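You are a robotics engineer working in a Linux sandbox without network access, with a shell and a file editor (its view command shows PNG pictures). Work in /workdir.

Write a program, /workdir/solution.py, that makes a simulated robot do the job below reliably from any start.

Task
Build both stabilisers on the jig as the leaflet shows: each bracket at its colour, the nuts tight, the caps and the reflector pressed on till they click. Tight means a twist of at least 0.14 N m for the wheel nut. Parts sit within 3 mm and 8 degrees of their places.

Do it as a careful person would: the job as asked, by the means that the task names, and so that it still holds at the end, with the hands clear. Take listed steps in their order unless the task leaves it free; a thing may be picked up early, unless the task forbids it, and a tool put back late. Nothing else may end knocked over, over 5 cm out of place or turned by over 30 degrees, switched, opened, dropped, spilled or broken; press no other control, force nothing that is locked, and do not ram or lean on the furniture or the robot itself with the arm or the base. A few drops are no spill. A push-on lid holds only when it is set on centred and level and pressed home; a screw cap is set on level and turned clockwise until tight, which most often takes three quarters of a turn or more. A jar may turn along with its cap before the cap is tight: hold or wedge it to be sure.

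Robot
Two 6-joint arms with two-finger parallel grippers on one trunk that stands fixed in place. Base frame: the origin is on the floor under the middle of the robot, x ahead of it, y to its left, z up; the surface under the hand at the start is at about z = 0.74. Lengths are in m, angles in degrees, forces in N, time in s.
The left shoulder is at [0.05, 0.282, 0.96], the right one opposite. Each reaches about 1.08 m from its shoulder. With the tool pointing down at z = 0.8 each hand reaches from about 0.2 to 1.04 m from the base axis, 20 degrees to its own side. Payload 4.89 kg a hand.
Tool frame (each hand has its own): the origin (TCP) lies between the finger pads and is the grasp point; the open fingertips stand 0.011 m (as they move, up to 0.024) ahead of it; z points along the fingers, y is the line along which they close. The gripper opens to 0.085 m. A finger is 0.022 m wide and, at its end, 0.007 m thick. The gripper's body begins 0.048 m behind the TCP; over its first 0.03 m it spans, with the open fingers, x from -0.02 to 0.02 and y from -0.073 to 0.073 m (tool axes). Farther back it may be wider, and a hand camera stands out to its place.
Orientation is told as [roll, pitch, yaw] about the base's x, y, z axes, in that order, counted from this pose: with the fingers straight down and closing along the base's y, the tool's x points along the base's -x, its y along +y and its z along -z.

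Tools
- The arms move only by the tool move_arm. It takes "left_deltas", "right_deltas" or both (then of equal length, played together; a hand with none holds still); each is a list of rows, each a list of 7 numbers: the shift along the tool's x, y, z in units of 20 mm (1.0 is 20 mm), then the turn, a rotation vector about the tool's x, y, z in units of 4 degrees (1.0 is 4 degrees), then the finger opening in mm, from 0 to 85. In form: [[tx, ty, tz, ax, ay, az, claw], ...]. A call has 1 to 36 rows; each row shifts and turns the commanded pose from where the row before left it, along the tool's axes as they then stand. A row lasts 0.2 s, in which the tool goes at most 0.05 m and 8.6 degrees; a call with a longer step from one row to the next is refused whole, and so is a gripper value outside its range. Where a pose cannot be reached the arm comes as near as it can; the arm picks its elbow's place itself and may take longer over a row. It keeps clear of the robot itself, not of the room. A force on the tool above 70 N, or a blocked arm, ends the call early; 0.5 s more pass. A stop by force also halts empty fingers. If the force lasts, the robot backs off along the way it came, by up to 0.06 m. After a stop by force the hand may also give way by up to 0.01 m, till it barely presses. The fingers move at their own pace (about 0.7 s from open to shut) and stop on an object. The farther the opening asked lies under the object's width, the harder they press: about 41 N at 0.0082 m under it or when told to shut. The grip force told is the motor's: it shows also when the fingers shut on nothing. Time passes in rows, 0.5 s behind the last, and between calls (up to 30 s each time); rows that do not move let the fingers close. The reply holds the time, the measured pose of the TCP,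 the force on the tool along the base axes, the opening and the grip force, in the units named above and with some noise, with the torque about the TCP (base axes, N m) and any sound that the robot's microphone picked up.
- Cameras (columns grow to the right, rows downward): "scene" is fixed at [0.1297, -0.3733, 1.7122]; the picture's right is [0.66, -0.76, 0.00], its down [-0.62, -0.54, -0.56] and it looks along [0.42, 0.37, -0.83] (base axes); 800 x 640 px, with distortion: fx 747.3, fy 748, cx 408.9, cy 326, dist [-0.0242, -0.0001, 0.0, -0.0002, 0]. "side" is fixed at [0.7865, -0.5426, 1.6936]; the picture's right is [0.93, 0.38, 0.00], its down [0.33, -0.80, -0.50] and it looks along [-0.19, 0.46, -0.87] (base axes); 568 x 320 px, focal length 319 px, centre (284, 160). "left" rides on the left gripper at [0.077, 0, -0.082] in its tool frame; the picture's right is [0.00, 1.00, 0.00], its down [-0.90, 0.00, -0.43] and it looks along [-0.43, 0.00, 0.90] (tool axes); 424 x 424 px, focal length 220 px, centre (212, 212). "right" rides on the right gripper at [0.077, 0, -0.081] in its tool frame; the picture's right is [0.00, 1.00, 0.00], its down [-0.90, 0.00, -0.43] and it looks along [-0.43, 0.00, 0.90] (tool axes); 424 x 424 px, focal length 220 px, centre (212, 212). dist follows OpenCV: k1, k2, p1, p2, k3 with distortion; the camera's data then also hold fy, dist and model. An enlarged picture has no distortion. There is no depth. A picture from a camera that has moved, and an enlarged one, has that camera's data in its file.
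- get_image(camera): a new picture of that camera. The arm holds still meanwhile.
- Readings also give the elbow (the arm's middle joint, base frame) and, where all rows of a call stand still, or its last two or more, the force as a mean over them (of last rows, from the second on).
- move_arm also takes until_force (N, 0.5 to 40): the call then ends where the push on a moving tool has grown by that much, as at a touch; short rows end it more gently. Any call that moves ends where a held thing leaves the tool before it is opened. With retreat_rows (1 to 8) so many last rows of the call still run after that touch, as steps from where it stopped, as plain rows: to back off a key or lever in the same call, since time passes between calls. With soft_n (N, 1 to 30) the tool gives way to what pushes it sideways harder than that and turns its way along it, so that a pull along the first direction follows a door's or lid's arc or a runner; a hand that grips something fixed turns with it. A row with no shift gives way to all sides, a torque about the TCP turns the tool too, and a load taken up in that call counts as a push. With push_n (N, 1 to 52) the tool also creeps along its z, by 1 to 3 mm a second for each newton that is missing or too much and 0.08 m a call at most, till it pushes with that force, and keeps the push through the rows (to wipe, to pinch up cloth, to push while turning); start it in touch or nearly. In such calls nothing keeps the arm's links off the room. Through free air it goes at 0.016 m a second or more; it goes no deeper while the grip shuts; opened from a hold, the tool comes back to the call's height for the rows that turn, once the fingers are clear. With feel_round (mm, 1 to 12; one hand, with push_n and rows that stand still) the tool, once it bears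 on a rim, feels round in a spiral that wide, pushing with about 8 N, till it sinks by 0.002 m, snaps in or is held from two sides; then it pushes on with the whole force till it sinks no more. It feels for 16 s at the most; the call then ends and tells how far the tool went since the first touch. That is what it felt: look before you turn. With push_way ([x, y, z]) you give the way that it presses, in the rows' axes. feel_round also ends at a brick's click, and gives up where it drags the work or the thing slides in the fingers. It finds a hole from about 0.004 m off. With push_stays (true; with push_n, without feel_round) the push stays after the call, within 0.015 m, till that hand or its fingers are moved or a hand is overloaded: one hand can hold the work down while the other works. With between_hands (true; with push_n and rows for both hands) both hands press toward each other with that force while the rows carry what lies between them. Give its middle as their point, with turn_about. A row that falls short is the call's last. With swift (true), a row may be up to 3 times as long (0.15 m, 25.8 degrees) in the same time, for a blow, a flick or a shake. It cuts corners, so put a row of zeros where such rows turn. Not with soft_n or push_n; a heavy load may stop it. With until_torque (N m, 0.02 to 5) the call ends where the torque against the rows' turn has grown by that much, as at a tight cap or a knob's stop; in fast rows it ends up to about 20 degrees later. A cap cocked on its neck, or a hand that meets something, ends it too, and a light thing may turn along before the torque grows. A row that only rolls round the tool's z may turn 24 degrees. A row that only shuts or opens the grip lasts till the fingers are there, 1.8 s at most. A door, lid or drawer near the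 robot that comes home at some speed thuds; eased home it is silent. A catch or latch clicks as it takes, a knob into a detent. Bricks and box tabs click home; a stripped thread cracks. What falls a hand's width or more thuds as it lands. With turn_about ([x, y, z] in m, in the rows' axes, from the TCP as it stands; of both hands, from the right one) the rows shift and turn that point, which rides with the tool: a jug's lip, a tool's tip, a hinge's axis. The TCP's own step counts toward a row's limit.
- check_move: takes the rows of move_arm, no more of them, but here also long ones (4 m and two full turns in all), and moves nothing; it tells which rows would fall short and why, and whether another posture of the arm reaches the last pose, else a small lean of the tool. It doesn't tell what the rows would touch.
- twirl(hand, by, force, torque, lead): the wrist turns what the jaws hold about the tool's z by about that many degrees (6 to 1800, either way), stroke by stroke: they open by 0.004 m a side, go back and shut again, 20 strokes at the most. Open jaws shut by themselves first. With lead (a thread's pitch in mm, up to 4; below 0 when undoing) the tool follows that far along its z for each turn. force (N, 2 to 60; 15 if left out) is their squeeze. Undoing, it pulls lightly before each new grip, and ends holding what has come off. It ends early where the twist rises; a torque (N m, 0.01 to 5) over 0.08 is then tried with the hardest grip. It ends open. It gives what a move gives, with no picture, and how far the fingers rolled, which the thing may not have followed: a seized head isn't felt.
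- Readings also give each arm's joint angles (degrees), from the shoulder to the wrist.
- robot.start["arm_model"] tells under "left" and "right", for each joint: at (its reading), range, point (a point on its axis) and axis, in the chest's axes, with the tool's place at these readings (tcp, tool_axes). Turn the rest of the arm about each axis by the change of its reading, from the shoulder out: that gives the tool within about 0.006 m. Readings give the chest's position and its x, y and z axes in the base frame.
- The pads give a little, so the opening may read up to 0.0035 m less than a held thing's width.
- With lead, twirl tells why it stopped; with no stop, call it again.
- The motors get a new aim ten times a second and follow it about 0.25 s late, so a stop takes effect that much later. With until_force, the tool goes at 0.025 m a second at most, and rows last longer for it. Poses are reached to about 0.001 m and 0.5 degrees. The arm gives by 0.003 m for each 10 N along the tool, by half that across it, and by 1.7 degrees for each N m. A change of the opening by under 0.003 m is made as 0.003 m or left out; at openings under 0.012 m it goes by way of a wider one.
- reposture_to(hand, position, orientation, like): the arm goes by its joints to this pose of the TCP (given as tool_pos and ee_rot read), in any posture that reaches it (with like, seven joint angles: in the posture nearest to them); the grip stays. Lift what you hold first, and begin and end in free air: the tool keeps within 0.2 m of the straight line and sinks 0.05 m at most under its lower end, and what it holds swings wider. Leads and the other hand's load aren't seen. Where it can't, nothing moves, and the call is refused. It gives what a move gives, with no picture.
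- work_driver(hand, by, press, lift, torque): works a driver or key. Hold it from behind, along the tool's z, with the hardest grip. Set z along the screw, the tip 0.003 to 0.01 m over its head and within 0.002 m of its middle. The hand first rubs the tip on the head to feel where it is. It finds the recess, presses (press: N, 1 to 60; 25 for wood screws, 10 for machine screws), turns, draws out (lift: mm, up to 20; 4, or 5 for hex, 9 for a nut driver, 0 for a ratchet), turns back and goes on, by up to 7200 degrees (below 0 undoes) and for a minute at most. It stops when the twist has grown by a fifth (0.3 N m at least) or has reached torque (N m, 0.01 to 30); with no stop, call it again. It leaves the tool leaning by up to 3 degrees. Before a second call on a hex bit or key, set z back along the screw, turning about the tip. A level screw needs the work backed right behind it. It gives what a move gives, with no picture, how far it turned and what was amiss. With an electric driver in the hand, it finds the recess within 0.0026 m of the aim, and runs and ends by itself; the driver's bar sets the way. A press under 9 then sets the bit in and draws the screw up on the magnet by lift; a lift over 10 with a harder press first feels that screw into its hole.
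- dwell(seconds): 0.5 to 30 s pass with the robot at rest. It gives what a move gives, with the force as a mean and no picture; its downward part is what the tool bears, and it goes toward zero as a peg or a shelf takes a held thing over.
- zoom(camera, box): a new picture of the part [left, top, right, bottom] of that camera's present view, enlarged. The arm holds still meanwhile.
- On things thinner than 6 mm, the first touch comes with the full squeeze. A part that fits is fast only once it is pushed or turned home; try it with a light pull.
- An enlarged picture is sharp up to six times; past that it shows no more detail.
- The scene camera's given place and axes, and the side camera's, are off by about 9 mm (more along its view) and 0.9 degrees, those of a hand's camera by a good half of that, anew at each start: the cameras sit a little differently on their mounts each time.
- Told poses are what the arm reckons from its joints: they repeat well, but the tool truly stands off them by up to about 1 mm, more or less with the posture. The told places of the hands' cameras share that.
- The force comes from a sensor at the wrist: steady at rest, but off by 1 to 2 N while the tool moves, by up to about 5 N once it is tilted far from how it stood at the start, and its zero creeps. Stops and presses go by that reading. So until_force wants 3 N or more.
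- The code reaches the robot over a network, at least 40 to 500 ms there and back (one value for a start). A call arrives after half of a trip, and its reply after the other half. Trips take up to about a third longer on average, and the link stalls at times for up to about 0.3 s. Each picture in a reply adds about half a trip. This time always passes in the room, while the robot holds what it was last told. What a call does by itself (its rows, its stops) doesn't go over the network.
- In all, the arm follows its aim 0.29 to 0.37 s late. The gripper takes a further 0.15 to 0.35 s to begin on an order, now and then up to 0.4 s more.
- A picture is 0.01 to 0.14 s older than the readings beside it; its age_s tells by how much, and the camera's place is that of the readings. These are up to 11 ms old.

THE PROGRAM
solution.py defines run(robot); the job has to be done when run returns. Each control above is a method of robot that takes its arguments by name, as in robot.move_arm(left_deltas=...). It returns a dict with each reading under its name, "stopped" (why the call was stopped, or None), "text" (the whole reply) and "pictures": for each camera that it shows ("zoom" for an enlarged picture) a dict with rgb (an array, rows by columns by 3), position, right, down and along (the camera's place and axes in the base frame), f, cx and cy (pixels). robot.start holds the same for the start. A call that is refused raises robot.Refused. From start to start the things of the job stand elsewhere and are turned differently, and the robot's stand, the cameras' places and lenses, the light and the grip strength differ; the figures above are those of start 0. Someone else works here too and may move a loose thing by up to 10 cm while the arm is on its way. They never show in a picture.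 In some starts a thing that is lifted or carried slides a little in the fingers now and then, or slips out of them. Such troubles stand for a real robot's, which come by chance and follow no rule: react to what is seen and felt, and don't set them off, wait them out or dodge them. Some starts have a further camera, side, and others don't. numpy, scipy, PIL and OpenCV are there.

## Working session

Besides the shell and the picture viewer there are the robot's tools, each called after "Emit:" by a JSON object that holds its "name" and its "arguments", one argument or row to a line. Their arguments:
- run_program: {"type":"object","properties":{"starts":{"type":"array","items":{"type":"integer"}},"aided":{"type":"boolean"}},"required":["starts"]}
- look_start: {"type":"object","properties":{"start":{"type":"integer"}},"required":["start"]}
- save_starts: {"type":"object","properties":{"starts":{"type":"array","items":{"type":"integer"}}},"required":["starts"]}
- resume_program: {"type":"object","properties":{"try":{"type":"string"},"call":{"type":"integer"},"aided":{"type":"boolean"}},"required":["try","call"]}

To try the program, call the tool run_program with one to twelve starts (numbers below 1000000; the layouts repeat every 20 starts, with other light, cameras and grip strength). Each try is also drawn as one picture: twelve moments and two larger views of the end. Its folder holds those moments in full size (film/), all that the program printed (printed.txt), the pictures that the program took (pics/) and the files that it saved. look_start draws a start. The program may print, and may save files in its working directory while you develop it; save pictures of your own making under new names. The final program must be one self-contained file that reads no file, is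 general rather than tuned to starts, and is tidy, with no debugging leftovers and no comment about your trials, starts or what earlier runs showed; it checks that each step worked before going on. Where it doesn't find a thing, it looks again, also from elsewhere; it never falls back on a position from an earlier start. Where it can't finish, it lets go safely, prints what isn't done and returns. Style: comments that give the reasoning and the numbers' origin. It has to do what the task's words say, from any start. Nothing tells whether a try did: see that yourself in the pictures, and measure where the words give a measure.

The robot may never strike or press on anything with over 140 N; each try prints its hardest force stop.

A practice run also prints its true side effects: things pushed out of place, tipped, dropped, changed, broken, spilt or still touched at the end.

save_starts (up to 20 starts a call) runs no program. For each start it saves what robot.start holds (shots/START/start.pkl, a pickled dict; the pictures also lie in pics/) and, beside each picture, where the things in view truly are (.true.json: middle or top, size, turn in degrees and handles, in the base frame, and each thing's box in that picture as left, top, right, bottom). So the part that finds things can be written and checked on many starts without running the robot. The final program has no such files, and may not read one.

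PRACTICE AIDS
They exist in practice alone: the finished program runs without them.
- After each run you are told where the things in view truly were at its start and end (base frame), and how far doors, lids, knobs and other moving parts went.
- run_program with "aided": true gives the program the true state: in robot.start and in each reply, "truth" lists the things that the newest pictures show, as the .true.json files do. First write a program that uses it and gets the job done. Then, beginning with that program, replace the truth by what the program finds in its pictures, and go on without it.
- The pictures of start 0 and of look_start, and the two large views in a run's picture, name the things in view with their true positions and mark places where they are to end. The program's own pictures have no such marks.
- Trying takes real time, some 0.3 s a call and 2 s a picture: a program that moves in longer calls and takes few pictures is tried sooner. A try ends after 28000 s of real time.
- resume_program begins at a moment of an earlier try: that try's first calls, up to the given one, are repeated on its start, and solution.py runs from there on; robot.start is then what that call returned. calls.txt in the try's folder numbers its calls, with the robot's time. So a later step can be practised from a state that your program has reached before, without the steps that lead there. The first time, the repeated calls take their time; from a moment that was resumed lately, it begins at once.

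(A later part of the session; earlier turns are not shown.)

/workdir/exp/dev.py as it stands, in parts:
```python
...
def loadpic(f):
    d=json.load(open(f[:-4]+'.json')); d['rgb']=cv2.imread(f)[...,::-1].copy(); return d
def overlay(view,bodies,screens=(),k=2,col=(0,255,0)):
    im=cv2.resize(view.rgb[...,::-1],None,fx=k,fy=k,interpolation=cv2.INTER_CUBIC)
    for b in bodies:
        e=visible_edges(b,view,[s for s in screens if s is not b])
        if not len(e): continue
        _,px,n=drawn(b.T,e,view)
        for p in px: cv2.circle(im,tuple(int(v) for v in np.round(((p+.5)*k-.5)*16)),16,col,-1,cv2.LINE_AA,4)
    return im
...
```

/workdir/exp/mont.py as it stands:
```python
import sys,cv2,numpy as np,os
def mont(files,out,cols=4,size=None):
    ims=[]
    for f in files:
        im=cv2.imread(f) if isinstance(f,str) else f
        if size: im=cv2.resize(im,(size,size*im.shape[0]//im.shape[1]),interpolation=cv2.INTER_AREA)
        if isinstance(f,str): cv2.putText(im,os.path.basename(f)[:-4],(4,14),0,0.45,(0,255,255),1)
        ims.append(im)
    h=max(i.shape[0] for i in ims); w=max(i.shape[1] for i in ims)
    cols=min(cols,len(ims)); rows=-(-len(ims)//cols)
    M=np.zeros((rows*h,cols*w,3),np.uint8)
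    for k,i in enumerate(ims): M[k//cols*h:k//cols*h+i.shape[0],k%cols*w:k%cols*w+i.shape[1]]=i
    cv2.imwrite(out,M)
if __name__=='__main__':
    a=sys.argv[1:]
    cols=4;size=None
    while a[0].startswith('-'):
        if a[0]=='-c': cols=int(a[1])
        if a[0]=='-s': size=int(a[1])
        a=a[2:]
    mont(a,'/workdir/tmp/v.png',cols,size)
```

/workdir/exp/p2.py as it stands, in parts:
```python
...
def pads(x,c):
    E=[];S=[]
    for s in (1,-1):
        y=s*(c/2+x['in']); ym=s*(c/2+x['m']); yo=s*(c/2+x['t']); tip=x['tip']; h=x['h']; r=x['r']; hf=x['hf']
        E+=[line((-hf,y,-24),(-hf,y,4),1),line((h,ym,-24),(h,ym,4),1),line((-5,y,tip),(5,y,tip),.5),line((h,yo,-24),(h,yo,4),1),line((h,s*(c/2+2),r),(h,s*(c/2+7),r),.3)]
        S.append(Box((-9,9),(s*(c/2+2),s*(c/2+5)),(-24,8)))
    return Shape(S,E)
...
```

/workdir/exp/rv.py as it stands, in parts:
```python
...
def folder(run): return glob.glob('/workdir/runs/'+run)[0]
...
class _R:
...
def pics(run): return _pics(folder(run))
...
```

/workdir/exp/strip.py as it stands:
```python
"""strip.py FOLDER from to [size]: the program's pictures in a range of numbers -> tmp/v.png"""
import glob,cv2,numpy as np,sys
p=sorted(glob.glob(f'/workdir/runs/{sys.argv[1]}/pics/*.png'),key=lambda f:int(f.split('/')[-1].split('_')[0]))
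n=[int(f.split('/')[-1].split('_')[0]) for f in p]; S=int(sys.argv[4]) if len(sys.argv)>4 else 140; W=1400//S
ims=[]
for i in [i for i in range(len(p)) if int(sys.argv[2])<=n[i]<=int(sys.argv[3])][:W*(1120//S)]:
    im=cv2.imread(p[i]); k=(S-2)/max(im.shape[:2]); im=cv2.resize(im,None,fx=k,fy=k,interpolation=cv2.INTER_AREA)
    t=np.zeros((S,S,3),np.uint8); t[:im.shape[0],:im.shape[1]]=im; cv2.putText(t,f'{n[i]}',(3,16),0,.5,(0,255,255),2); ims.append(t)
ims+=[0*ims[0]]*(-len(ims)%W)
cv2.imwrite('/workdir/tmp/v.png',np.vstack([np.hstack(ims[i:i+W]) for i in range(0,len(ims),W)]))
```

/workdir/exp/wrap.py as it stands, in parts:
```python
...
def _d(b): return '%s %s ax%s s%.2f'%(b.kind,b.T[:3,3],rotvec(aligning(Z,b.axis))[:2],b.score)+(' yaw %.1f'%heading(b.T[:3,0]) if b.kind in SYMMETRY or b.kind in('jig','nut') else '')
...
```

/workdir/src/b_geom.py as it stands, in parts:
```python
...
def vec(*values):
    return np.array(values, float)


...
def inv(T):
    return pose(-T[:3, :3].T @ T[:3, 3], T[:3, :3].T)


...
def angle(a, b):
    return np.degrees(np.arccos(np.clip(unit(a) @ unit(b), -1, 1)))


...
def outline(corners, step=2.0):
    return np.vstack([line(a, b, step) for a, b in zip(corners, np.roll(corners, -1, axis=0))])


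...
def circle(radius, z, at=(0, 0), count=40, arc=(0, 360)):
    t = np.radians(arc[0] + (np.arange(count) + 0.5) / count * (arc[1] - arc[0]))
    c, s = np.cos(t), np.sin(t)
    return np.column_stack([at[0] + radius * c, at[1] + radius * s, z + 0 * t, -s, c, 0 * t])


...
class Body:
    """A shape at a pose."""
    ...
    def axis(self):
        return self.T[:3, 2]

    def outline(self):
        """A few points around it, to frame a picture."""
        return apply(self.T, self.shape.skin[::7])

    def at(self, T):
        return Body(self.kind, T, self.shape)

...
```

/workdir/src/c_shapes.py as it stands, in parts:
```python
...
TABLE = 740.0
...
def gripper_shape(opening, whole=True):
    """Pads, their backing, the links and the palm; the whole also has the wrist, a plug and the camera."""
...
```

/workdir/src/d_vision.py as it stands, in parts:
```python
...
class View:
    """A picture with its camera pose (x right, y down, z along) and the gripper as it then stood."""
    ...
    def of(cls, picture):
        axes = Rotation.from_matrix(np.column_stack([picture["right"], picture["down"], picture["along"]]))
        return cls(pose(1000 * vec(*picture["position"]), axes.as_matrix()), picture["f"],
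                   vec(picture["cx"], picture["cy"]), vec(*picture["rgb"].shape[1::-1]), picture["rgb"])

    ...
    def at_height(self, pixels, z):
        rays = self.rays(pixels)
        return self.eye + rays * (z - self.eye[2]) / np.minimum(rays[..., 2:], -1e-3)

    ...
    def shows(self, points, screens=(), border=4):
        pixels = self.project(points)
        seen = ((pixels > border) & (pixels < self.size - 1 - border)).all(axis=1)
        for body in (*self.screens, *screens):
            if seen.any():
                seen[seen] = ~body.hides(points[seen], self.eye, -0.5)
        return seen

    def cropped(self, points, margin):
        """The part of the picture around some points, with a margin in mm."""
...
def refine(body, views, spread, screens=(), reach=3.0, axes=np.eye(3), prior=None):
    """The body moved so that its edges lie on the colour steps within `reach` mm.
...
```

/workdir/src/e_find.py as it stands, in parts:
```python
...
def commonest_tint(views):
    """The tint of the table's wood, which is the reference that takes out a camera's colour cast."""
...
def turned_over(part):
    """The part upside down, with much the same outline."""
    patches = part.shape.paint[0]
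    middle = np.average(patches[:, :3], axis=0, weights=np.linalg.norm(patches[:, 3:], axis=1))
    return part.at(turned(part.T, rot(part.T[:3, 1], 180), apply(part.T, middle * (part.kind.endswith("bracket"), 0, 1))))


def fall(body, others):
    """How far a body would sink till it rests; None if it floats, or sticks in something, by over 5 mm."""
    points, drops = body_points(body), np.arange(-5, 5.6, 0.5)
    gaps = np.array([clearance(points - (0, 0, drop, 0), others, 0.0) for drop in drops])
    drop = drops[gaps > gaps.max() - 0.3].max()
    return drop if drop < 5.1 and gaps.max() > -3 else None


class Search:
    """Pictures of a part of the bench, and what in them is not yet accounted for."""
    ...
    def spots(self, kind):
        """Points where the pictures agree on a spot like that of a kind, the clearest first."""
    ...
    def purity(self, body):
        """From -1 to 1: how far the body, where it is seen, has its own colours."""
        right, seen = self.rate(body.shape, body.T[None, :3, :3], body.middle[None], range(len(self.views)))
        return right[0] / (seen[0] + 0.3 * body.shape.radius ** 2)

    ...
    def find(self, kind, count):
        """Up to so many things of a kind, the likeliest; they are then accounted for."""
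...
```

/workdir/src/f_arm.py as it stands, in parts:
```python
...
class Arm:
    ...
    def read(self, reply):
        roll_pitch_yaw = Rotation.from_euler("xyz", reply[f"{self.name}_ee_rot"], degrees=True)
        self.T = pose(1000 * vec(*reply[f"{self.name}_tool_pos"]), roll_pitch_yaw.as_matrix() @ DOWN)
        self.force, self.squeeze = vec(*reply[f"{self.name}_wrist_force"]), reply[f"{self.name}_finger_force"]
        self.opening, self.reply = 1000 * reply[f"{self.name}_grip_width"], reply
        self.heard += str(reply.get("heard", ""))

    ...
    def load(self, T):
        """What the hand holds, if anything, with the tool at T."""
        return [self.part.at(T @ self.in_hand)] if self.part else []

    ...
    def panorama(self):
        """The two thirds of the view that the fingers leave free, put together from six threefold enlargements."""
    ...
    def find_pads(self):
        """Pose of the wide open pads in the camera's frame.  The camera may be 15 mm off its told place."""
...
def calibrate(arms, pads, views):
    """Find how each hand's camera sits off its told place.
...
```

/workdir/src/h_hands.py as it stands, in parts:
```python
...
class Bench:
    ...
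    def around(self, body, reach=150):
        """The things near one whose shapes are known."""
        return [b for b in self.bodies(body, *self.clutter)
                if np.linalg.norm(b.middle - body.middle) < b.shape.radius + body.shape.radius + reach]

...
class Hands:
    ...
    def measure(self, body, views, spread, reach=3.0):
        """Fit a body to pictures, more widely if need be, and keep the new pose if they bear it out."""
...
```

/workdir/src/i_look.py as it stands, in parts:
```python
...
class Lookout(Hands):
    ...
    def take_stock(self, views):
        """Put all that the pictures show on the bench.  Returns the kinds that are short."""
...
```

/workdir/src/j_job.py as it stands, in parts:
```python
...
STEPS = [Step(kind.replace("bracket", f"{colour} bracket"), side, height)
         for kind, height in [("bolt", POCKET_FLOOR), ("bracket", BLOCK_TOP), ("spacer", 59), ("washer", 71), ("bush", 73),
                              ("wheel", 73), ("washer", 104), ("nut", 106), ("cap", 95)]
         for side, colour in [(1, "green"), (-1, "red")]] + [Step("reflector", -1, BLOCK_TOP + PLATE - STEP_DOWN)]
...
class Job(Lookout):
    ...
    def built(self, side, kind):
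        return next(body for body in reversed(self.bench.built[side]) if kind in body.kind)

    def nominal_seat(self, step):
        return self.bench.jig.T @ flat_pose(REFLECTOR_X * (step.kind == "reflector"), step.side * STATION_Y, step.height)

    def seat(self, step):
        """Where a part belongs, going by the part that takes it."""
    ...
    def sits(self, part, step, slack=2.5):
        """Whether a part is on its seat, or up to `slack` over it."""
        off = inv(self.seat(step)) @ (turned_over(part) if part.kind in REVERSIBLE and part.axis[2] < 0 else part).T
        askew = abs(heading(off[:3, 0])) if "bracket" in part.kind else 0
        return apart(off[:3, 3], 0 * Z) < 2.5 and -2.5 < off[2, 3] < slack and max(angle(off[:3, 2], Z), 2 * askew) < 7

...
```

```bash
cd /workdir && cat src/d_vision.py
```

```text
# ------------------------------------------------------------------------------------ fitting models to pictures

class View:
    """A picture with its camera pose (x right, y down, z along) and the gripper as it then stood."""

    def __init__(self, T, f, centre, size, rgb=None):
        self.T, self.told, self.f, self.centre, self.size, self.rgb = T, T, f, centre, size, rgb
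        self.screens, self.arm, self._slopes = [], None, {}

    @classmethod
    def of(cls, picture):
        axes = Rotation.from_matrix(np.column_stack([picture["right"], picture["down"], picture["along"]]))
        return cls(pose(1000 * vec(*picture["position"]), axes.as_matrix()), picture["f"],
                   vec(picture["cx"], picture["cy"]), vec(*picture["rgb"].shape[1::-1]), picture["rgb"])

    @property
    def eye(self):
        return self.T[:3, 3]

    def project(self, points):
        """Pixel coordinates as array indices (the told centre counts from the picture's corner)."""
        p = (np.asarray(points) - self.eye) @ self.T[:3, :3]
        return self.f * p[..., :2] / np.maximum(p[..., 2:], 1.0) + self.centre - 0.5

    def rays(self, pixels):
        xy = (np.asarray(pixels, float) + 0.5 - self.centre) / self.f
        return unit(np.concatenate([xy, np.ones_like(xy[..., :1])], axis=-1) @ self.T[:3, :3].T)

    def at_height(self, pixels, z):
        rays = self.rays(pixels)
        return self.eye + rays * (z - self.eye[2]) / np.minimum(rays[..., 2:], -1e-3)

    def scale(self, point):
        """Pixels per mm at a point."""
        return self.f / max((point - self.eye) @ self.T[:3, 2], 20.0)

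    def shows(self, points, screens=(), border=4):
        pixels = self.project(points)
        seen = ((pixels > border) & (pixels < self.size - 1 - border)).all(axis=1)
        for body in (*self.screens, *screens):
            if seen.any():
                seen[seen] = ~body.hides(points[seen], self.eye, -0.5)
        return seen

    def cropped(self, points, margin):
        """The part of the picture around some points, with a margin in mm."""
        pixels, margin = self.project(points), margin * self.scale(points.mean(axis=0)) + 8
        low = np.clip(pixels.min(axis=0) - margin, 0, self.size - 16).astype(int)
        high = np.clip(pixels.max(axis=0) + margin, low + 16, self.size).astype(int)
        view = View(self.T, self.f, self.centre - low, high - low, self.rgb[low[1]:high[1], low[0]:high[0]])
        view.screens = self.screens
        return view

    def sample(self, image, pixels):
        grid = np.asarray(pixels, np.float32).reshape(-1, 2)
        padded = np.vstack([grid, np.zeros((-len(grid) % 256 or 256, 2), np.float32)]).reshape(-1, 256, 2)
        values = cv2.remap(image, padded, None, cv2.INTER_LINEAR, borderMode=cv2.BORDER_REPLICATE)
        return values.reshape(-1, *image.shape[2:])[:len(grid)].reshape(*np.shape(pixels)[:-1], *image.shape[2:])

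    def contrast(self, pixels, normals, blur):
        """Height of the colour step across the normals, in grey levels, less that along them."""
        if blur not in self._slopes:
            rgb = cv2.GaussianBlur(self.rgb.astype(np.float32), (0, 0), blur)
            # Steps in hue count double: wood grain and shadows mostly change the brightness alone.
            mix = np.float32([[1 / 3, 1 / 3, 1 / 3], [0.8, -0.8, 0], [0.4, 0.4, -0.8]])
            image = cv2.transform(rgb, mix) * np.float32(2.5 * np.hypot(blur, 1.0))
            self._slopes[blur] = [cv2.Sobel(image, -1, dx, 1 - dx, scale=1 / 8) for dx in (1, 0)]
        gx, gy = (self.sample(g, pixels) for g in self._slopes[blur])
        nx, ny = normals[..., :1], normals[..., 1:]
        across, along = np.linalg.norm(gx * nx + gy * ny, axis=-1), np.linalg.norm(gx * ny - gy * nx, axis=-1)
        return np.maximum(across - along, 0)


def visible_edges(body, view, screens=()):
    """Edge samples (body frame) that the view should show."""
    edges = body.shape.edges_from(apply(inv(body.T), view.eye))
    points = apply(body.T, edges[:, :3])
    # An edge that points at the camera has no direction in the picture.
    keep = np.linalg.norm(np.cross(edges[:, 3:] @ body.T[:3, :3].T, unit(points - view.eye)), axis=1) > 0.2
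    keep &= view.shows(points, screens) & ~body.hides(points, view.eye)
    return edges[keep]


def drawn(T, edges, view):
    """Base-frame points, pixels and picture normals of edge samples."""
    points = apply(T, edges[:, :3])
    pixels = view.project(points)
    tangents = unit(view.project(points + 0.1 * edges[:, 3:] @ T[:3, :3].T) - pixels)
    return points, pixels, tangents[:, ::-1] * (1, -1)


STEP_CONTRAST = 14.0  # grey levels; wood grain stays under it, the outline of a part is mostly several times that


def nearest_steps(view, pixels, normals, reach):
    """For each sample, the offset (pixels) of the best colour step within reach and a weight from 0 to 1."""
    blur = 1.0 if reach < 7 else 2.0 if reach < 20 else 4.0
    offsets = np.arange(-np.ceil(reach / blur * 1.5) - 1, np.ceil(reach / blur * 1.5) + 2) * blur / 1.5
    c = view.contrast(pixels[:, None] + offsets[:, None] * normals[:, None], normals[:, None], blur)
    left, mid, right = c[:, :-2], c[:, 1:-1], c[:, 2:]
    weight = np.where((mid > left) & (mid >= right), mid ** 2 / (mid ** 2 + STEP_CONTRAST ** 2), 0)
    rank = weight * mid ** 0.25 * np.exp(-(offsets[1:-1] / reach) ** 2)
    best = np.arange(len(c)), rank.argmax(axis=1)
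    fine = 0.5 * (left - right)[best] / np.minimum((left - 2 * mid + right)[best], -1e-6)
    return offsets[1:-1][best[1]] + np.clip(fine, -1, 1) * blur / 1.5, weight[best]


def agreement(body, views, screens=(), slack=0.3):
    """Share of the body's visible edges that the pictures bear out, to `slack` mm or a pixel or so."""
    hits = []
    for view in views:
        _, pixels, normals = drawn(body.T, visible_edges(body, view, screens), view)
        if len(pixels):
            slack_px = max(1.2, slack * view.scale(body.middle))
            offset, weight = nearest_steps(view, pixels, normals, 1.5 * slack_px)
            hits.append(weight * np.exp(-0.5 * (offset / slack_px) ** 2))
    hits = np.concatenate(hits) if hits else ()
    return float(np.mean(hits)) if len(hits) > 15 else 0.0


def refine(body, views, spread, screens=(), reach=3.0, axes=np.eye(3), prior=None):
    """The body moved so that its edges lie on the colour steps within `reach` mm.

    spread: how far it may be off the prior pose, as three shifts and three turns along `axes`."""
    T, prior = body.T, body.T if prior is None else prior
    spread, middle = np.maximum(np.asarray(spread, float), 1e-3), body.shape.middle
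    for span in [r for r in reach * 0.55 ** np.arange(6) if r > 0.7] + [0.6]:
        seen = [(view, visible_edges(body.at(T), view, screens)) for view in views]
        for _ in range(2):
            centre, rows, gaps, weights, slacks = apply(T, middle), [], [], [], []
            for view, edges in seen:
                if len(edges) < 4:
                    continue
                points, pixels, normals = drawn(T, edges, view)
                scale = view.scale(centre)
                span_px = max(span * scale, 2.0)
                offset, weight = nearest_steps(view, pixels, normals, span_px)
                slope = np.column_stack([((view.project(points + 0.1 * a) - pixels) * normals).sum(axis=1) * 10
                                         for a in np.eye(3)])
                rows.append(np.hstack([slope @ axes, np.radians(np.cross(points - centre, slope)) @ axes]))
                gaps.append(offset)
                # Errors of neighbouring samples go together, so each counts as good to 0.6 mm or 1.5 pixels only.
                weights.append(weight / max(0.6 * scale, 1.5) ** 2)
                slacks.append(np.full(len(offset), 0.3 * span_px))
            if not rows:
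                break
            J, gap, weight, slack = np.vstack(rows), *map(np.concatenate, (gaps, weights, slacks))
            off = np.concatenate([(centre - apply(prior, middle)) @ axes, rotvec(T[:3, :3] @ prior[:3, :3].T) @ axes])
            step = np.zeros(6)
            for robust in (3, 2, 1, 1, 1):
                w = weight / (1 + ((gap - J @ step) / (robust * slack)) ** 2) ** 2
                step = np.linalg.solve(J.T * w @ J + np.diag(spread ** -2), J.T * w @ gap - off / spread ** 2)
            T = shifted(turned(T, rot(axes @ step[3:]), centre), axes @ step[:3])
    fitted = body.at(T)
    fitted.score = agreement(fitted, views, screens)
    return fitted
```

Emit:
{"name": "save_starts", "arguments": {
  "starts": [48,53,56,65]
}}

```text
shots/48: start.pkl, pics/000_scene.true.json, pics/000_right.true.json, pics/000_left.true.json, pics/000_side.true.json
shots/53: start.pkl, pics/000_scene.true.json, pics/000_right.true.json, pics/000_left.true.json, pics/000_side.true.json
shots/56: start.pkl, pics/000_scene.true.json, pics/000_right.true.json, pics/000_left.true.json, pics/000_side.true.json
shots/65: start.pkl, pics/000_scene.true.json, pics/000_right.true.json, pics/000_left.true.json, pics/000_side.true.json
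```

```bash
cd /workdir && cat exp/pic.py exp/dev.py; sed -n 1,299p src/f_arm.py | grep -nE "def |class " 
```

```text
"""pic.py folder call... : montage of the zooms at these calls"""
import sys,glob,os
sys.path.insert(0,'/workdir/exp')
from mont import mont
def pics(folder):
    calls=[int(l.split()[0]) for l in open(folder+'/calls.txt') if l.split()[-1]=='zoom']
    files=sorted(glob.glob(folder+'/pics/*zoom.png'),key=lambda f:int(os.path.basename(f).split('_')[0]))
    return dict(zip(calls[len(calls)-len(files):],files))
if __name__=='__main__':
    P=pics(glob.glob('/workdir/runs/'+sys.argv[1]+'*')[0]); mont([P[int(c)] for c in sys.argv[2:]],'/workdir/tmp/v.png',4,300)
import sys,glob,json,os
sys.path.insert(0,'/workdir/exp')
for _f in sorted(glob.glob('/workdir/src/*.py')): exec(compile(open(_f).read(),_f,'exec'))
from mont import mont
np.set_printoptions(precision=2,suppress=True,linewidth=200)
def loadpic(f):
    d=json.load(open(f[:-4]+'.json')); d['rgb']=cv2.imread(f)[...,::-1].copy(); return d
def overlay(view,bodies,screens=(),k=2,col=(0,255,0)):
    im=cv2.resize(view.rgb[...,::-1],None,fx=k,fy=k,interpolation=cv2.INTER_CUBIC)
    for b in bodies:
        e=visible_edges(b,view,[s for s in screens if s is not b])
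        if not len(e): continue
        _,px,n=drawn(b.T,e,view)
        for p in px: cv2.circle(im,tuple(int(v) for v in np.round(((p+.5)*k-.5)*16)),16,col,-1,cv2.LINE_AA,4)
    return im
def fit_params(build,x0,views,reach=2.0,fixed=()):
    """build(dict)->Body with a constant number of edges"""
    names=[n for n in x0 if n not in fixed]; x={k:v+1.234e-4*(i+1) for i,(k,v) in enumerate(x0.items())}
    for span in (reach,reach,reach*.6,reach*.4,.7,.6,.5):
        b=build(x); C=[]
        for v in views:
            e=b.shape.edges_from(apply(inv(b.T),v.eye)); P=apply(b.T,e[:,:3])
            keep=v.shows(P)&~b.hides(P,v.eye)&(np.linalg.norm(np.cross(e[:,3:]@b.T[:3,:3].T,unit(P-v.eye)),axis=1)>.2)
            _,px,n=drawn(b.T,e[keep],v); sc=v.scale(b.middle)
            o,w=nearest_steps(v,px,n,max(2,span*sc)); C.append((v,keep,px+o[:,None]*n,n,w/sc))
        def res(y):
            bb=build({**x,**dict(zip(names,y))}); out=[]
            for v,keep,t,n,w in C:
                e=bb.shape.edges_from(apply(inv(bb.T),v.eye))[keep]
                out.append(((v.project(apply(bb.T,e[:,:3]))-t)*n).sum(1)*w)
            out.append((y-np.array([x0[n] for n in names]))*0.02)
            return np.concatenate(out)
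        y=np.array([x[n] for n in names],float); r0=res(y); J=np.array([(res(y+1e-6*e)-r0)/1e-6 for e in np.eye(len(y))]).T; d=y*0
        for it in range(6):
            w=1/(1+((r0+J@d)/(span*.3*(2 if it<2 else 1)))**2)**2; d=-np.linalg.solve(J.T*w@J+0.05*np.eye(len(y)),J.T*w@r0)
        x.update(zip(names,y+d))
    b=build(x); print({k:round(float(v),2) for k,v in x.items()},'agree',round(agreement(b,views),2))
    return b
def tri(obs):
    A=np.zeros((3,3)); B=np.zeros(3)
    for v,px in obs:
        d=v.rays(px); M=np.eye(3)-np.outer(d,d); A+=M; B+=M@v.eye
    return np.linalg.solve(A,B)
10:class Trouble(Exception):
14:def tool_pose(p, yaw=0.0, z_axis=-Z):
18:class Arm:
19:    def __init__(self, robot, name):
40:    def read(self, reply):
49:    def bearing(self, wrist):
54:    def joints(self, T):
60:    def posture(self, T):
66:    def reaches(self, T, spare=3.0):
75:    def strain(self, T):
80:    def drawn_in(self, T):
88:    def links(self, T):
94:    def between(self, A, B, step=ROW_SHIFT):
111:    def play(self, poses, claw=None, **options):
131:    def track(self, before, cut_short):
147:    def twirl(self, **options):
151:    def clicked(self):
155:    def dropped(self):
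158:    def move(self, T, step=ROW_SHIFT, claw=None, **options):
161:    def feel(self, legs, force=5.0):
168:    def press(self, poses, force):
172:    def settle(self, T, within=0.2):
180:    def grip(self, claw):
185:    def fingers(self, T):
188:    def load(self, T):
192:    def preview(self, T):
198:    def zoom(self, box):
204:    def picture(self, points=None, margin=0.0):
215:    def panorama(self):
227:    def find_pads(self):
242:def texture(view):
253:def matched_rays(views):
268:def calibrate(arms, pads, views):
275:    def placed(turns):
280:    def misses(turns):
```

```bash
cd /workdir && cat > exp/off.py <<'E'
"""offline job of a final-build run: job,V=off(run); v=pv(run,picno,arm)"""
exec(open('/workdir/exp/rv.py').read())
def off(run):
    r=_R(); r.start=pickle.load(open('/workdir/shots/%s/start.pkl'%run.split('start')[-1],'rb')); job=Job(r)
    P=pics(run); calls=sorted(c for c in P if c<=104); Q=[loadpic(P[c]) for c in calls]; pads=[]; V=[]
    class R:
        def zoom(s,**k): return {'pictures':{'zoom':Q.pop(0)}}
    arms=list(job.arms.values())
    for a in arms:
        a.robot=R(); a.T=View.of(Q[0]).told@inv(a.mount); a.opening=85; pads.append(a.find_pads())
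    while Q:
        a=arms[0] if Q[0]['position'][1]>0 and len(V)<6 else arms[1]; V.append(a.panorama())
    for a in arms: a.wood=commonest_tint([v for v in V if v.arm is a])
    calibrate(arms,pads,V)
    return job,V
def pv(run,no,arm,opening=85):
    v=View.of(loadpic(folder(run)+'/pics/%03d_zoom.png'%no)); v.T=v.told@arm.correction; v.arm=arm; v.tool=v.told@inv(arm.mount)
    v.screens=[Body('gripper',v.tool,gripper_shape(round(opening),whole=False))]
    return v
E
cat > tmp/t1.py <<'E'
exec(open('/workdir/exp/off.py').read())
run='043_start53'; job,V=off(run); arm=job.arms[-1]
ims=[]
for far,near in (((736,738,740),(746,749)),((771,773,775,777,779),(785,787)),((801,803,805,807,809),(815,817))):
    views=[pv(run,n,arm) for n in far]; c=views[0].at_height(views[0].size/2,TABLE+20)
    S=Search(views,c-135,c+135,[]); spot=next(S.spots('cap')); print('spot',spot)
    best=S.find('cap',1)[0]; print('found',_d(best),best.axis)
    for b in (best,turned_over(best)):
        f=refine(b,views,(4,4,4,0,0,8)); print(' far',_d(f),f.axis[2].round(2), 'fall',fall(f,[]))
        nv=[pv(run,n,arm) for n in near]; g=b.at(f.T); job.measure(g,nv,(3,3,2,4,4,6),4.0); print('   near',_d(g))
        ims.append(np.hstack([cv2.resize(overlay(v,[x]),(300,300)) for v,x in ((views[0].cropped(f.outline(),8),f),(views[-1].cropped(f.outline(),8),f),(nv[0],g),(nv[1],g))]))
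cv2.imwrite('tmp/v.png',np.vstack(ims[:4]))
E
python3 tmp/t1.py
```

```text
spot [ 322.47 -214.21  776.  ]
found cap [ 323.37 -218.51  741.27] ax[1.38 3.02] s0.73 [ 0.05 -0.02  1.  ]
 far cap [ 323.29 -218.47  746.41] ax[1.38 3.02] s0.73 1.0 fall None
   near cap [ 323.22 -218.23  746.05] ax[0.63 0.55] s0.64
 far cap [ 323.81 -218.41  767.14] ax[ -74.97 -159.99] s0.76 -1.0 fall -0.5
   near cap [ 323.34 -218.38  766.35] ax[155.77  89.03] s0.69
spot [427.34 -99.41 762.  ]
found cap [427.31 -99.91 742.36] ax[-0.71 -6.94] s0.72 [-0.12  0.01  0.99]
 far cap [427.33 -99.9  746.34] ax[-0.61 -6.95] s0.72 0.99 fall 4.0
   near cap [426.34 -99.35 746.94] ax[ 2.97 -3.44] s0.55
 far cap [426.06 -99.71 766.53] ax[ 15.54 172.32] s0.73 -0.99 fall -1.5
   near cap [425.9  -99.48 766.92] ax[-37.56 174.15] s0.68
spot [426.69 -99.15 762.  ]
found cap [ 424.12 -101.44  741.05] ax[0.4  2.61] s0.72 [ 0.05 -0.01  1.  ]
 far cap [ 423.96 -101.44  746.18] ax[0.43 2.61] s0.72 1.0 fall None
   near cap [ 424.   -100.33  744.95] ax[3.88 2.98] s0.49
 far cap [ 424.62 -101.34  766.87] ax[ -24.08 -175.72] s0.76 -1.0 fall -0.5
   near cap [ 424.22 -100.98  767.5 ] ax[ 74.25 163.64] s0.73
```

View /workdir/tmp/v.png

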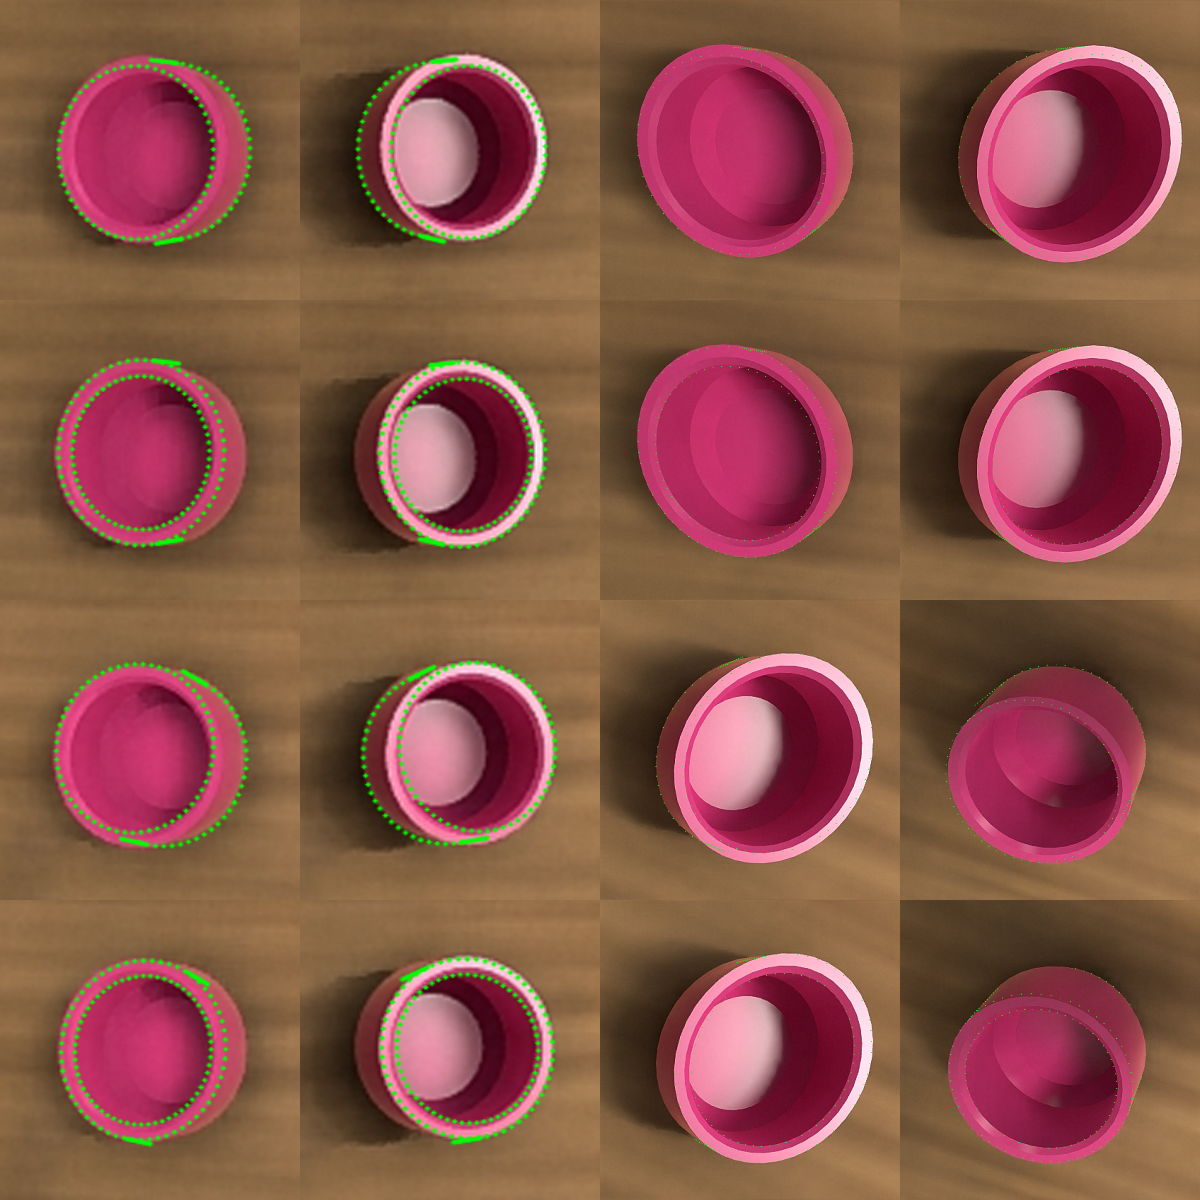

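```bash
cd /workdir && python3 - <<'E'
import glob
p=sorted(int(f.split('/')[-1].split('_')[0]) for f in glob.glob('runs/043_start56/pics/*.png')); print(len(p),p[:30],p[-3:])
E
ls runs/043_start56/film; python3 exp/strip.py 043_start56 40 520 100; sed -n 10,60p src/f_arm.py
```

```text
844 [0, 0, 0, 0, 3, 4, 5, 6, 10, 11, 12, 13, 14, 15, 16, 19, 20, 21, 22, 23, 24, 25, 27, 28, 29, 30, 31, 32, 33, 36] [1522, 1539, 1541]
00_0s.png
01_77s.png
02_112s.png
03_179s.png
04_285s.png
05_465s.png
06_660s.png
07_939s.png
08_1157s.png
09_1429s.png
10_1740s.png
11_2141s.png
class Trouble(Exception):
    """A step went wrong; it calls for a new look and another go."""


def tool_pose(p, yaw=0.0, z_axis=-Z):
    return pose(p, aligning(-Z, z_axis) @ rot(Z, yaw) @ DOWN)


class Arm:
    def __init__(self, robot, name):
        self.robot, self.name, self.side = robot, name, 1 if name == "left" else -1
        self.heard = ""
        self.read(robot.start)
        self.aim, self.doubt, self.claw = self.T, np.diag(STICKING ** 2) / 4, round(min(self.opening, 85.0))
        self.part, self.width = None, 0.0  # what it holds
        self.gripped = self.in_hand = None  # that part's pose in the tool frame, at first and as last seen
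        self.lens = View.of(robot.start["pictures"][name])
        self.mount, self.correction, self.wood = inv(self.T) @ self.lens.told, np.eye(4), None
        # Link lengths of this six-joint arm, from the joint axes that the robot tells.
        model, chest = robot.start["arm_model"][name], 1000 * vec(*robot.start["chest position"])
        points, axes = 1000 * np.array(model["point"]) + chest, np.array(model["axis"])
        tcp = 1000 * vec(*model["tcp"]) + chest
        self.shoulder, self.roll_limit = points[0], model["range"][6][1]
        self.barred = []  # places of the wrist that the robot would not go to
        self.hand_length = np.linalg.norm(np.cross(points[5] - tcp, axes[5]))
        wrist = tcp - self.hand_length * self.T[:3, 2]
        self.offset = (wrist - self.shoulder) @ axes[1]
        self.knuckle = np.linalg.norm(np.cross(wrist - points[4], axes[4]))
        self.span = sum(np.linalg.norm(np.cross(points[j] - points[i], axes[1])) for i, j in ((1, 3), (3, 4)))

    def read(self, reply):
        roll_pitch_yaw = Rotation.from_euler("xyz", reply[f"{self.name}_ee_rot"], degrees=True)
        self.T = pose(1000 * vec(*reply[f"{self.name}_tool_pos"]), roll_pitch_yaw.as_matrix() @ DOWN)
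        self.force, self.squeeze = vec(*reply[f"{self.name}_wrist_force"]), reply[f"{self.name}_finger_force"]
        self.opening, self.reply = 1000 * reply[f"{self.name}_grip_width"], reply
        self.heard += str(reply.get("heard", ""))

    # Kinematics

    def bearing(self, wrist):
        """Heading of the plane in which the arm bends."""
        d = wrist - self.shoulder
        return heading(d) - np.degrees(np.arcsin(np.clip(self.offset / np.hypot(d[0], d[1]), -1, 1)))

    def joints(self, T):
        """For a tool pose: the wrist's middle, the fifth axis, and the axis about which the arm bends."""
        wrist = T[:3, 3] - self.hand_length * T[:3, 2]
        across = way(self.bearing(wrist) + 90)
        return wrist, unit(np.cross(T[:3, 2], across)), across

    def posture(self, T):
```

View /workdir/tmp/v.png

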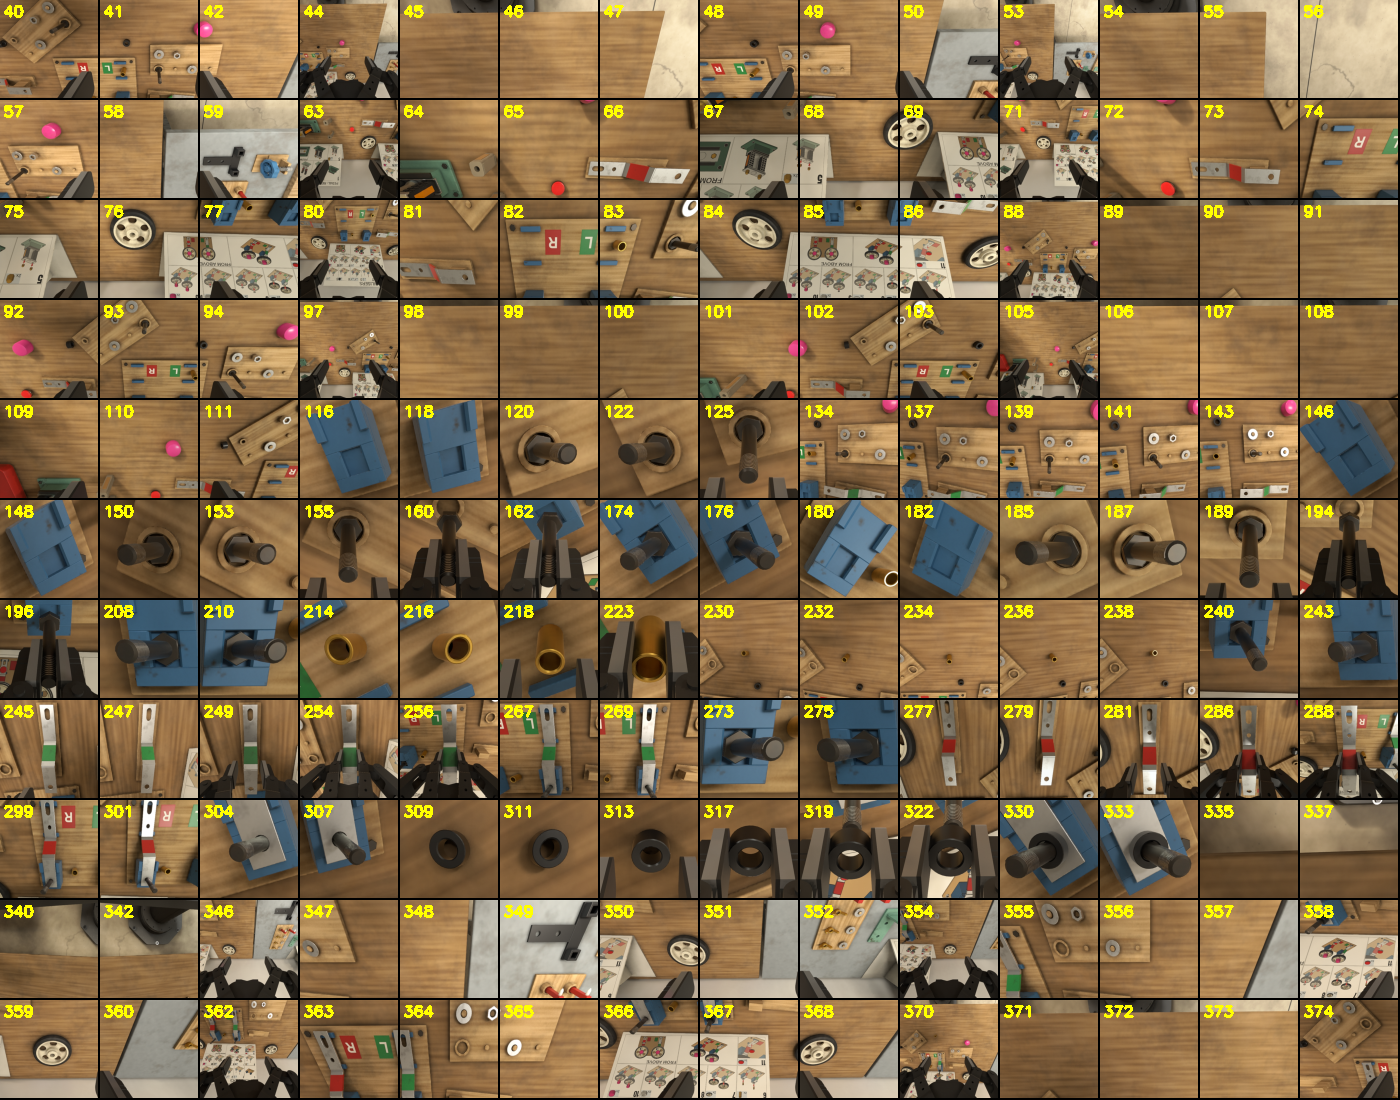

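```bash
cd /workdir && cat > tmp/t2.py <<'E'
exec(open('/workdir/exp/off.py').read())
run='043_start56'; job,V=off(run)
bf=Search.best_fit
def g(s,G):
    r=bf(s,G)
    if G and G[0][0].kind=='spacer': print('  guess',G[0][0].middle,len(G),'->',r and (_d(r),round(s.purity(r),2),fall(r,s.known)))
    return r
Search.best_fit=g
gs=Search.guesses
def g2(s,k,spot):
    r=gs(s,k,spot)
    if k=='spacer': print('spot',spot,len(r))
    return r
Search.guesses=g2
print(job.take_stock(V)); print(job.bench.table)
sp=[b for b in job.bench.loose if b.kind=='spacer']
for b in sp: print(_d(b))
ims=[]
for c in [vec(581,-308,750)]+[b.middle for b in sp]:
    pts=c+circle(30,0)[:,:3]
    row=[cv2.resize(overlay(v.cropped(pts,5),sp,k=4),(200,200)) for v in V if v.shows(c[None]).all()][:7]
    ims.append(np.hstack(row+[0*row[0]]*(7-len(row))))
cv2.imwrite('tmp/v.png',np.vstack(ims))
E
python3 tmp/t2.py
```

```text
spot [584.  38. 748.] 9
  guess [583.13  38.53 746.01] 9 -> ('spacer [583.36  38.29 739.96] ax[0. 0.] s0.60', np.float64(0.77), np.float64(0.0))
spot [ 582. -308.  748.] 9
  guess [ 582.06 -308.34  748.23] 9 -> ('spacer [ 580.87 -302.68  749.6 ] ax[87.83 15.36] s0.49', np.float64(0.88), np.float64(0.0))
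spot [ 698. -614.  748.] 9
  guess [ 698.88 -617.29  747.22] 9 -> None
spot [ 296. -268.  762.] 9
  guess [ 287.7  -266.68  744.85] 9 -> ('spacer [ 286.68 -264.61  753.11] ax[  0.04 107.63] s0.73', np.float64(0.88), np.float64(0.0))
[]
(array([ 296., -898.]), array([1088.,  538.]))
spacer [ 286.68 -264.61  753.11] ax[  0.04 107.63] s0.73
spacer [583.36  38.29 739.96] ax[0. 0.] s0.60Traceback (most recent call last):
  File "/workdir/tmp/t2.py", line 22, in <module>
    ims.append(np.hstack(row+[0*row[0]]*(7-len(row))))
                                ~~~^^^
IndexError: list index out of range
```

View /workdir/tmp/v.png

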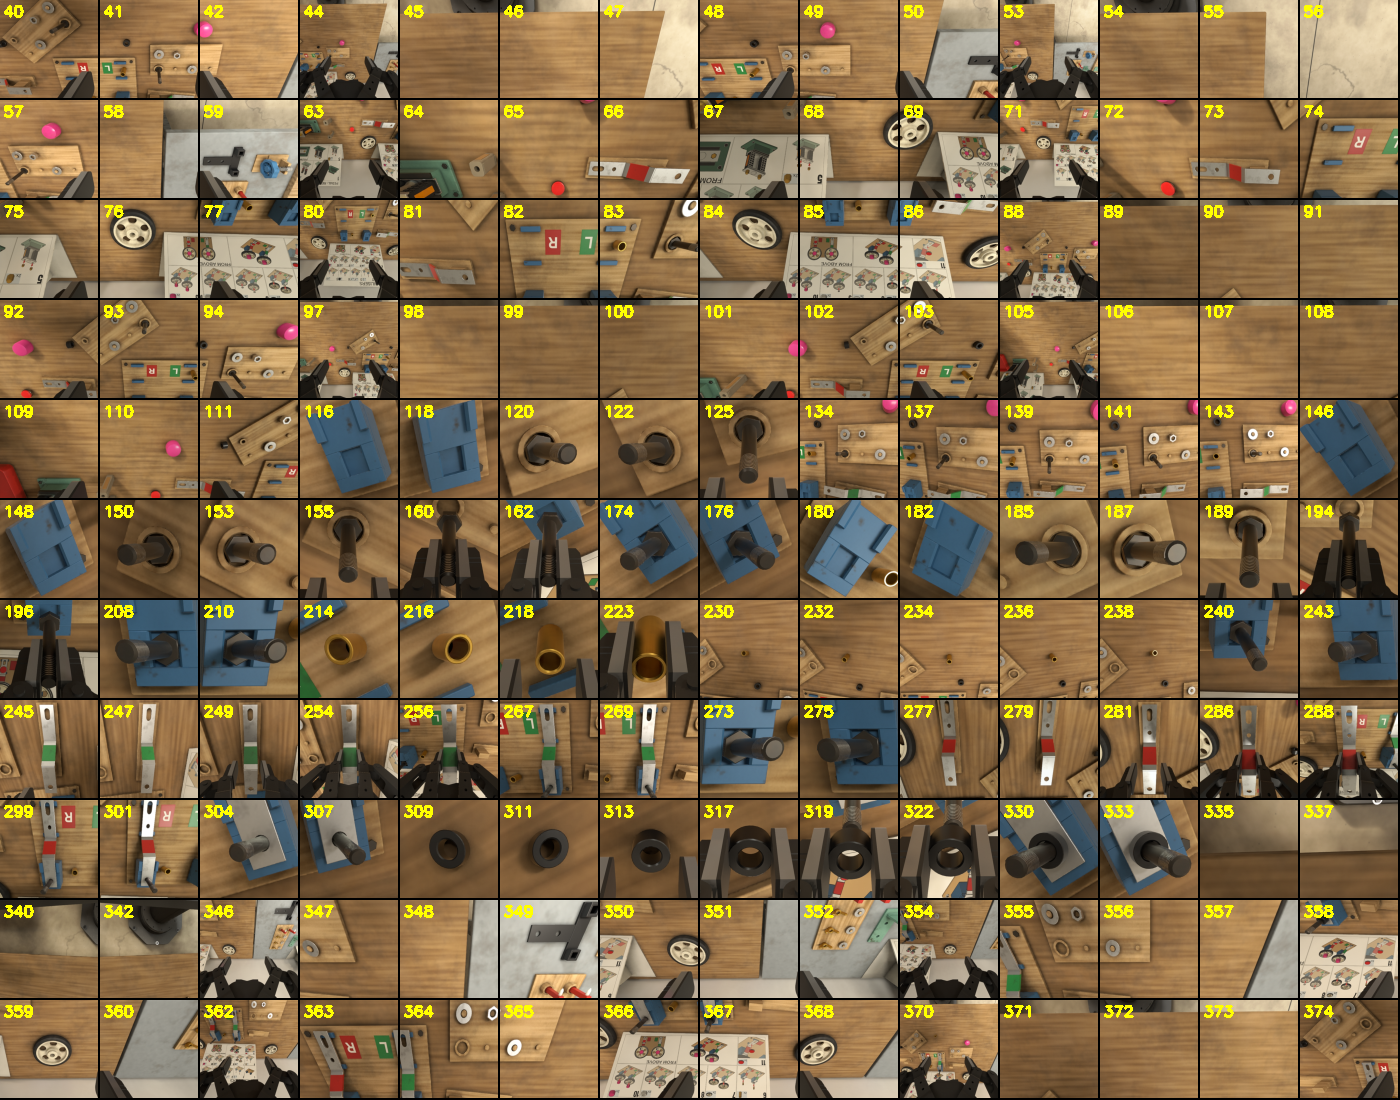

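```bash
cd /workdir && cat > tmp/t3.py <<'E'
exec(open('/workdir/exp/off.py').read())
run='042_start48'; job,V=off(run); job.take_stock(V); arm=job.arms[1]; B=job.bench; B.loose=[]
for st in STEPS[:12]:
    B.built[st.side].append(Body(st.kind,job.nominal_seat(st)))
bolt=job.built(1,'bolt'); v=[pv(run,n,arm) for n in (603,605)]
print(job.measure(bolt,v,(1.5,1.5,1,1,1,.5),2.5),_d(bolt))
st=STEPS[12]; print(st,job.seat(st)[:3,3]); ims=[]
for pair in ((627,629),(631,634),(636,638),(640,642),(644,646),(660,662)):
    v=[pv(run,n,arm,35) for n in pair]; w=Body('washer',job.seat(st))
    for k in range(2):
        ok=job.measure(w,v,(1.5,1.5,2,2,2,3)); off_=inv(job.seat(st))@w.T; print(pair,ok,_d(w),job.sits(w,st),off_[:3,3],angle(off_[:3,2],Z).round(1))
    ims.append(np.vstack([cv2.resize(overlay(x,[w],B.around(w),k=1),(350,350)) for x in v]))
cv2.imwrite('tmp/v.png',np.hstack(ims[:4]))
E
python3 tmp/t3.py
```

```text
True bolt [845.3   15.82 788.43] ax[-0.07  0.14] s0.82 yaw 0.1
Step(kind='washer', side=1, height=104) [845.47  15.91 844.03]
(627, 629) True washer [843.43  15.99 847.05] ax[0.25 0.36] s0.63 False [-2.03  0.09  3.01] 0.4
(627, 629) True washer [843.32  15.97 847.36] ax[0.41 0.62] s0.65 False [-2.14  0.07  3.32] 0.7
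(631, 634) True washer [843.26  16.02 845.43] ax[-0.2   0.27] s0.54 True [-2.21  0.12  1.39] 0.3
(631, 634) True washer [843.24  16.02 845.78] ax[-0.3   0.42] s0.54 True [-2.23  0.12  1.75] 0.5
(636, 638) True washer [843.04  15.97 846.92] ax[-0.2   0.22] s0.60 False [-2.42  0.07  2.89] 0.3
(636, 638) True washer [842.97  15.96 847.33] ax[-0.39  0.4 ] s0.62 False [-2.49  0.06  3.3 ] 0.6
(640, 642) True washer [843.05  15.89 846.03] ax[-0.42  0.18] s0.62 True [-2.41 -0.01  1.99] 0.5
(640, 642) True washer [843.01  15.88 846.25] ax[-0.83  0.33] s0.64 True [-2.45 -0.03  2.21] 0.9
(644, 646) True washer [843.37  15.86 847.2 ] ax[0.35 0.57] s0.68 False [-2.1  -0.04  3.17] 0.7
(644, 646) True washer [843.28  15.85 847.45] ax[0.73 0.77] s0.69 False [-2.18 -0.05  3.41] 1.1
(660, 662) True washer [843.23  16.23 846.13] ax[-0.24  0.11] s0.56 True [-2.23  0.33  2.09] 0.3
(660, 662) True washer [843.21  16.23 846.54] ax[-0.5  -0.01] s0.59 False [-2.25  0.33  2.5 ] 0.5
```

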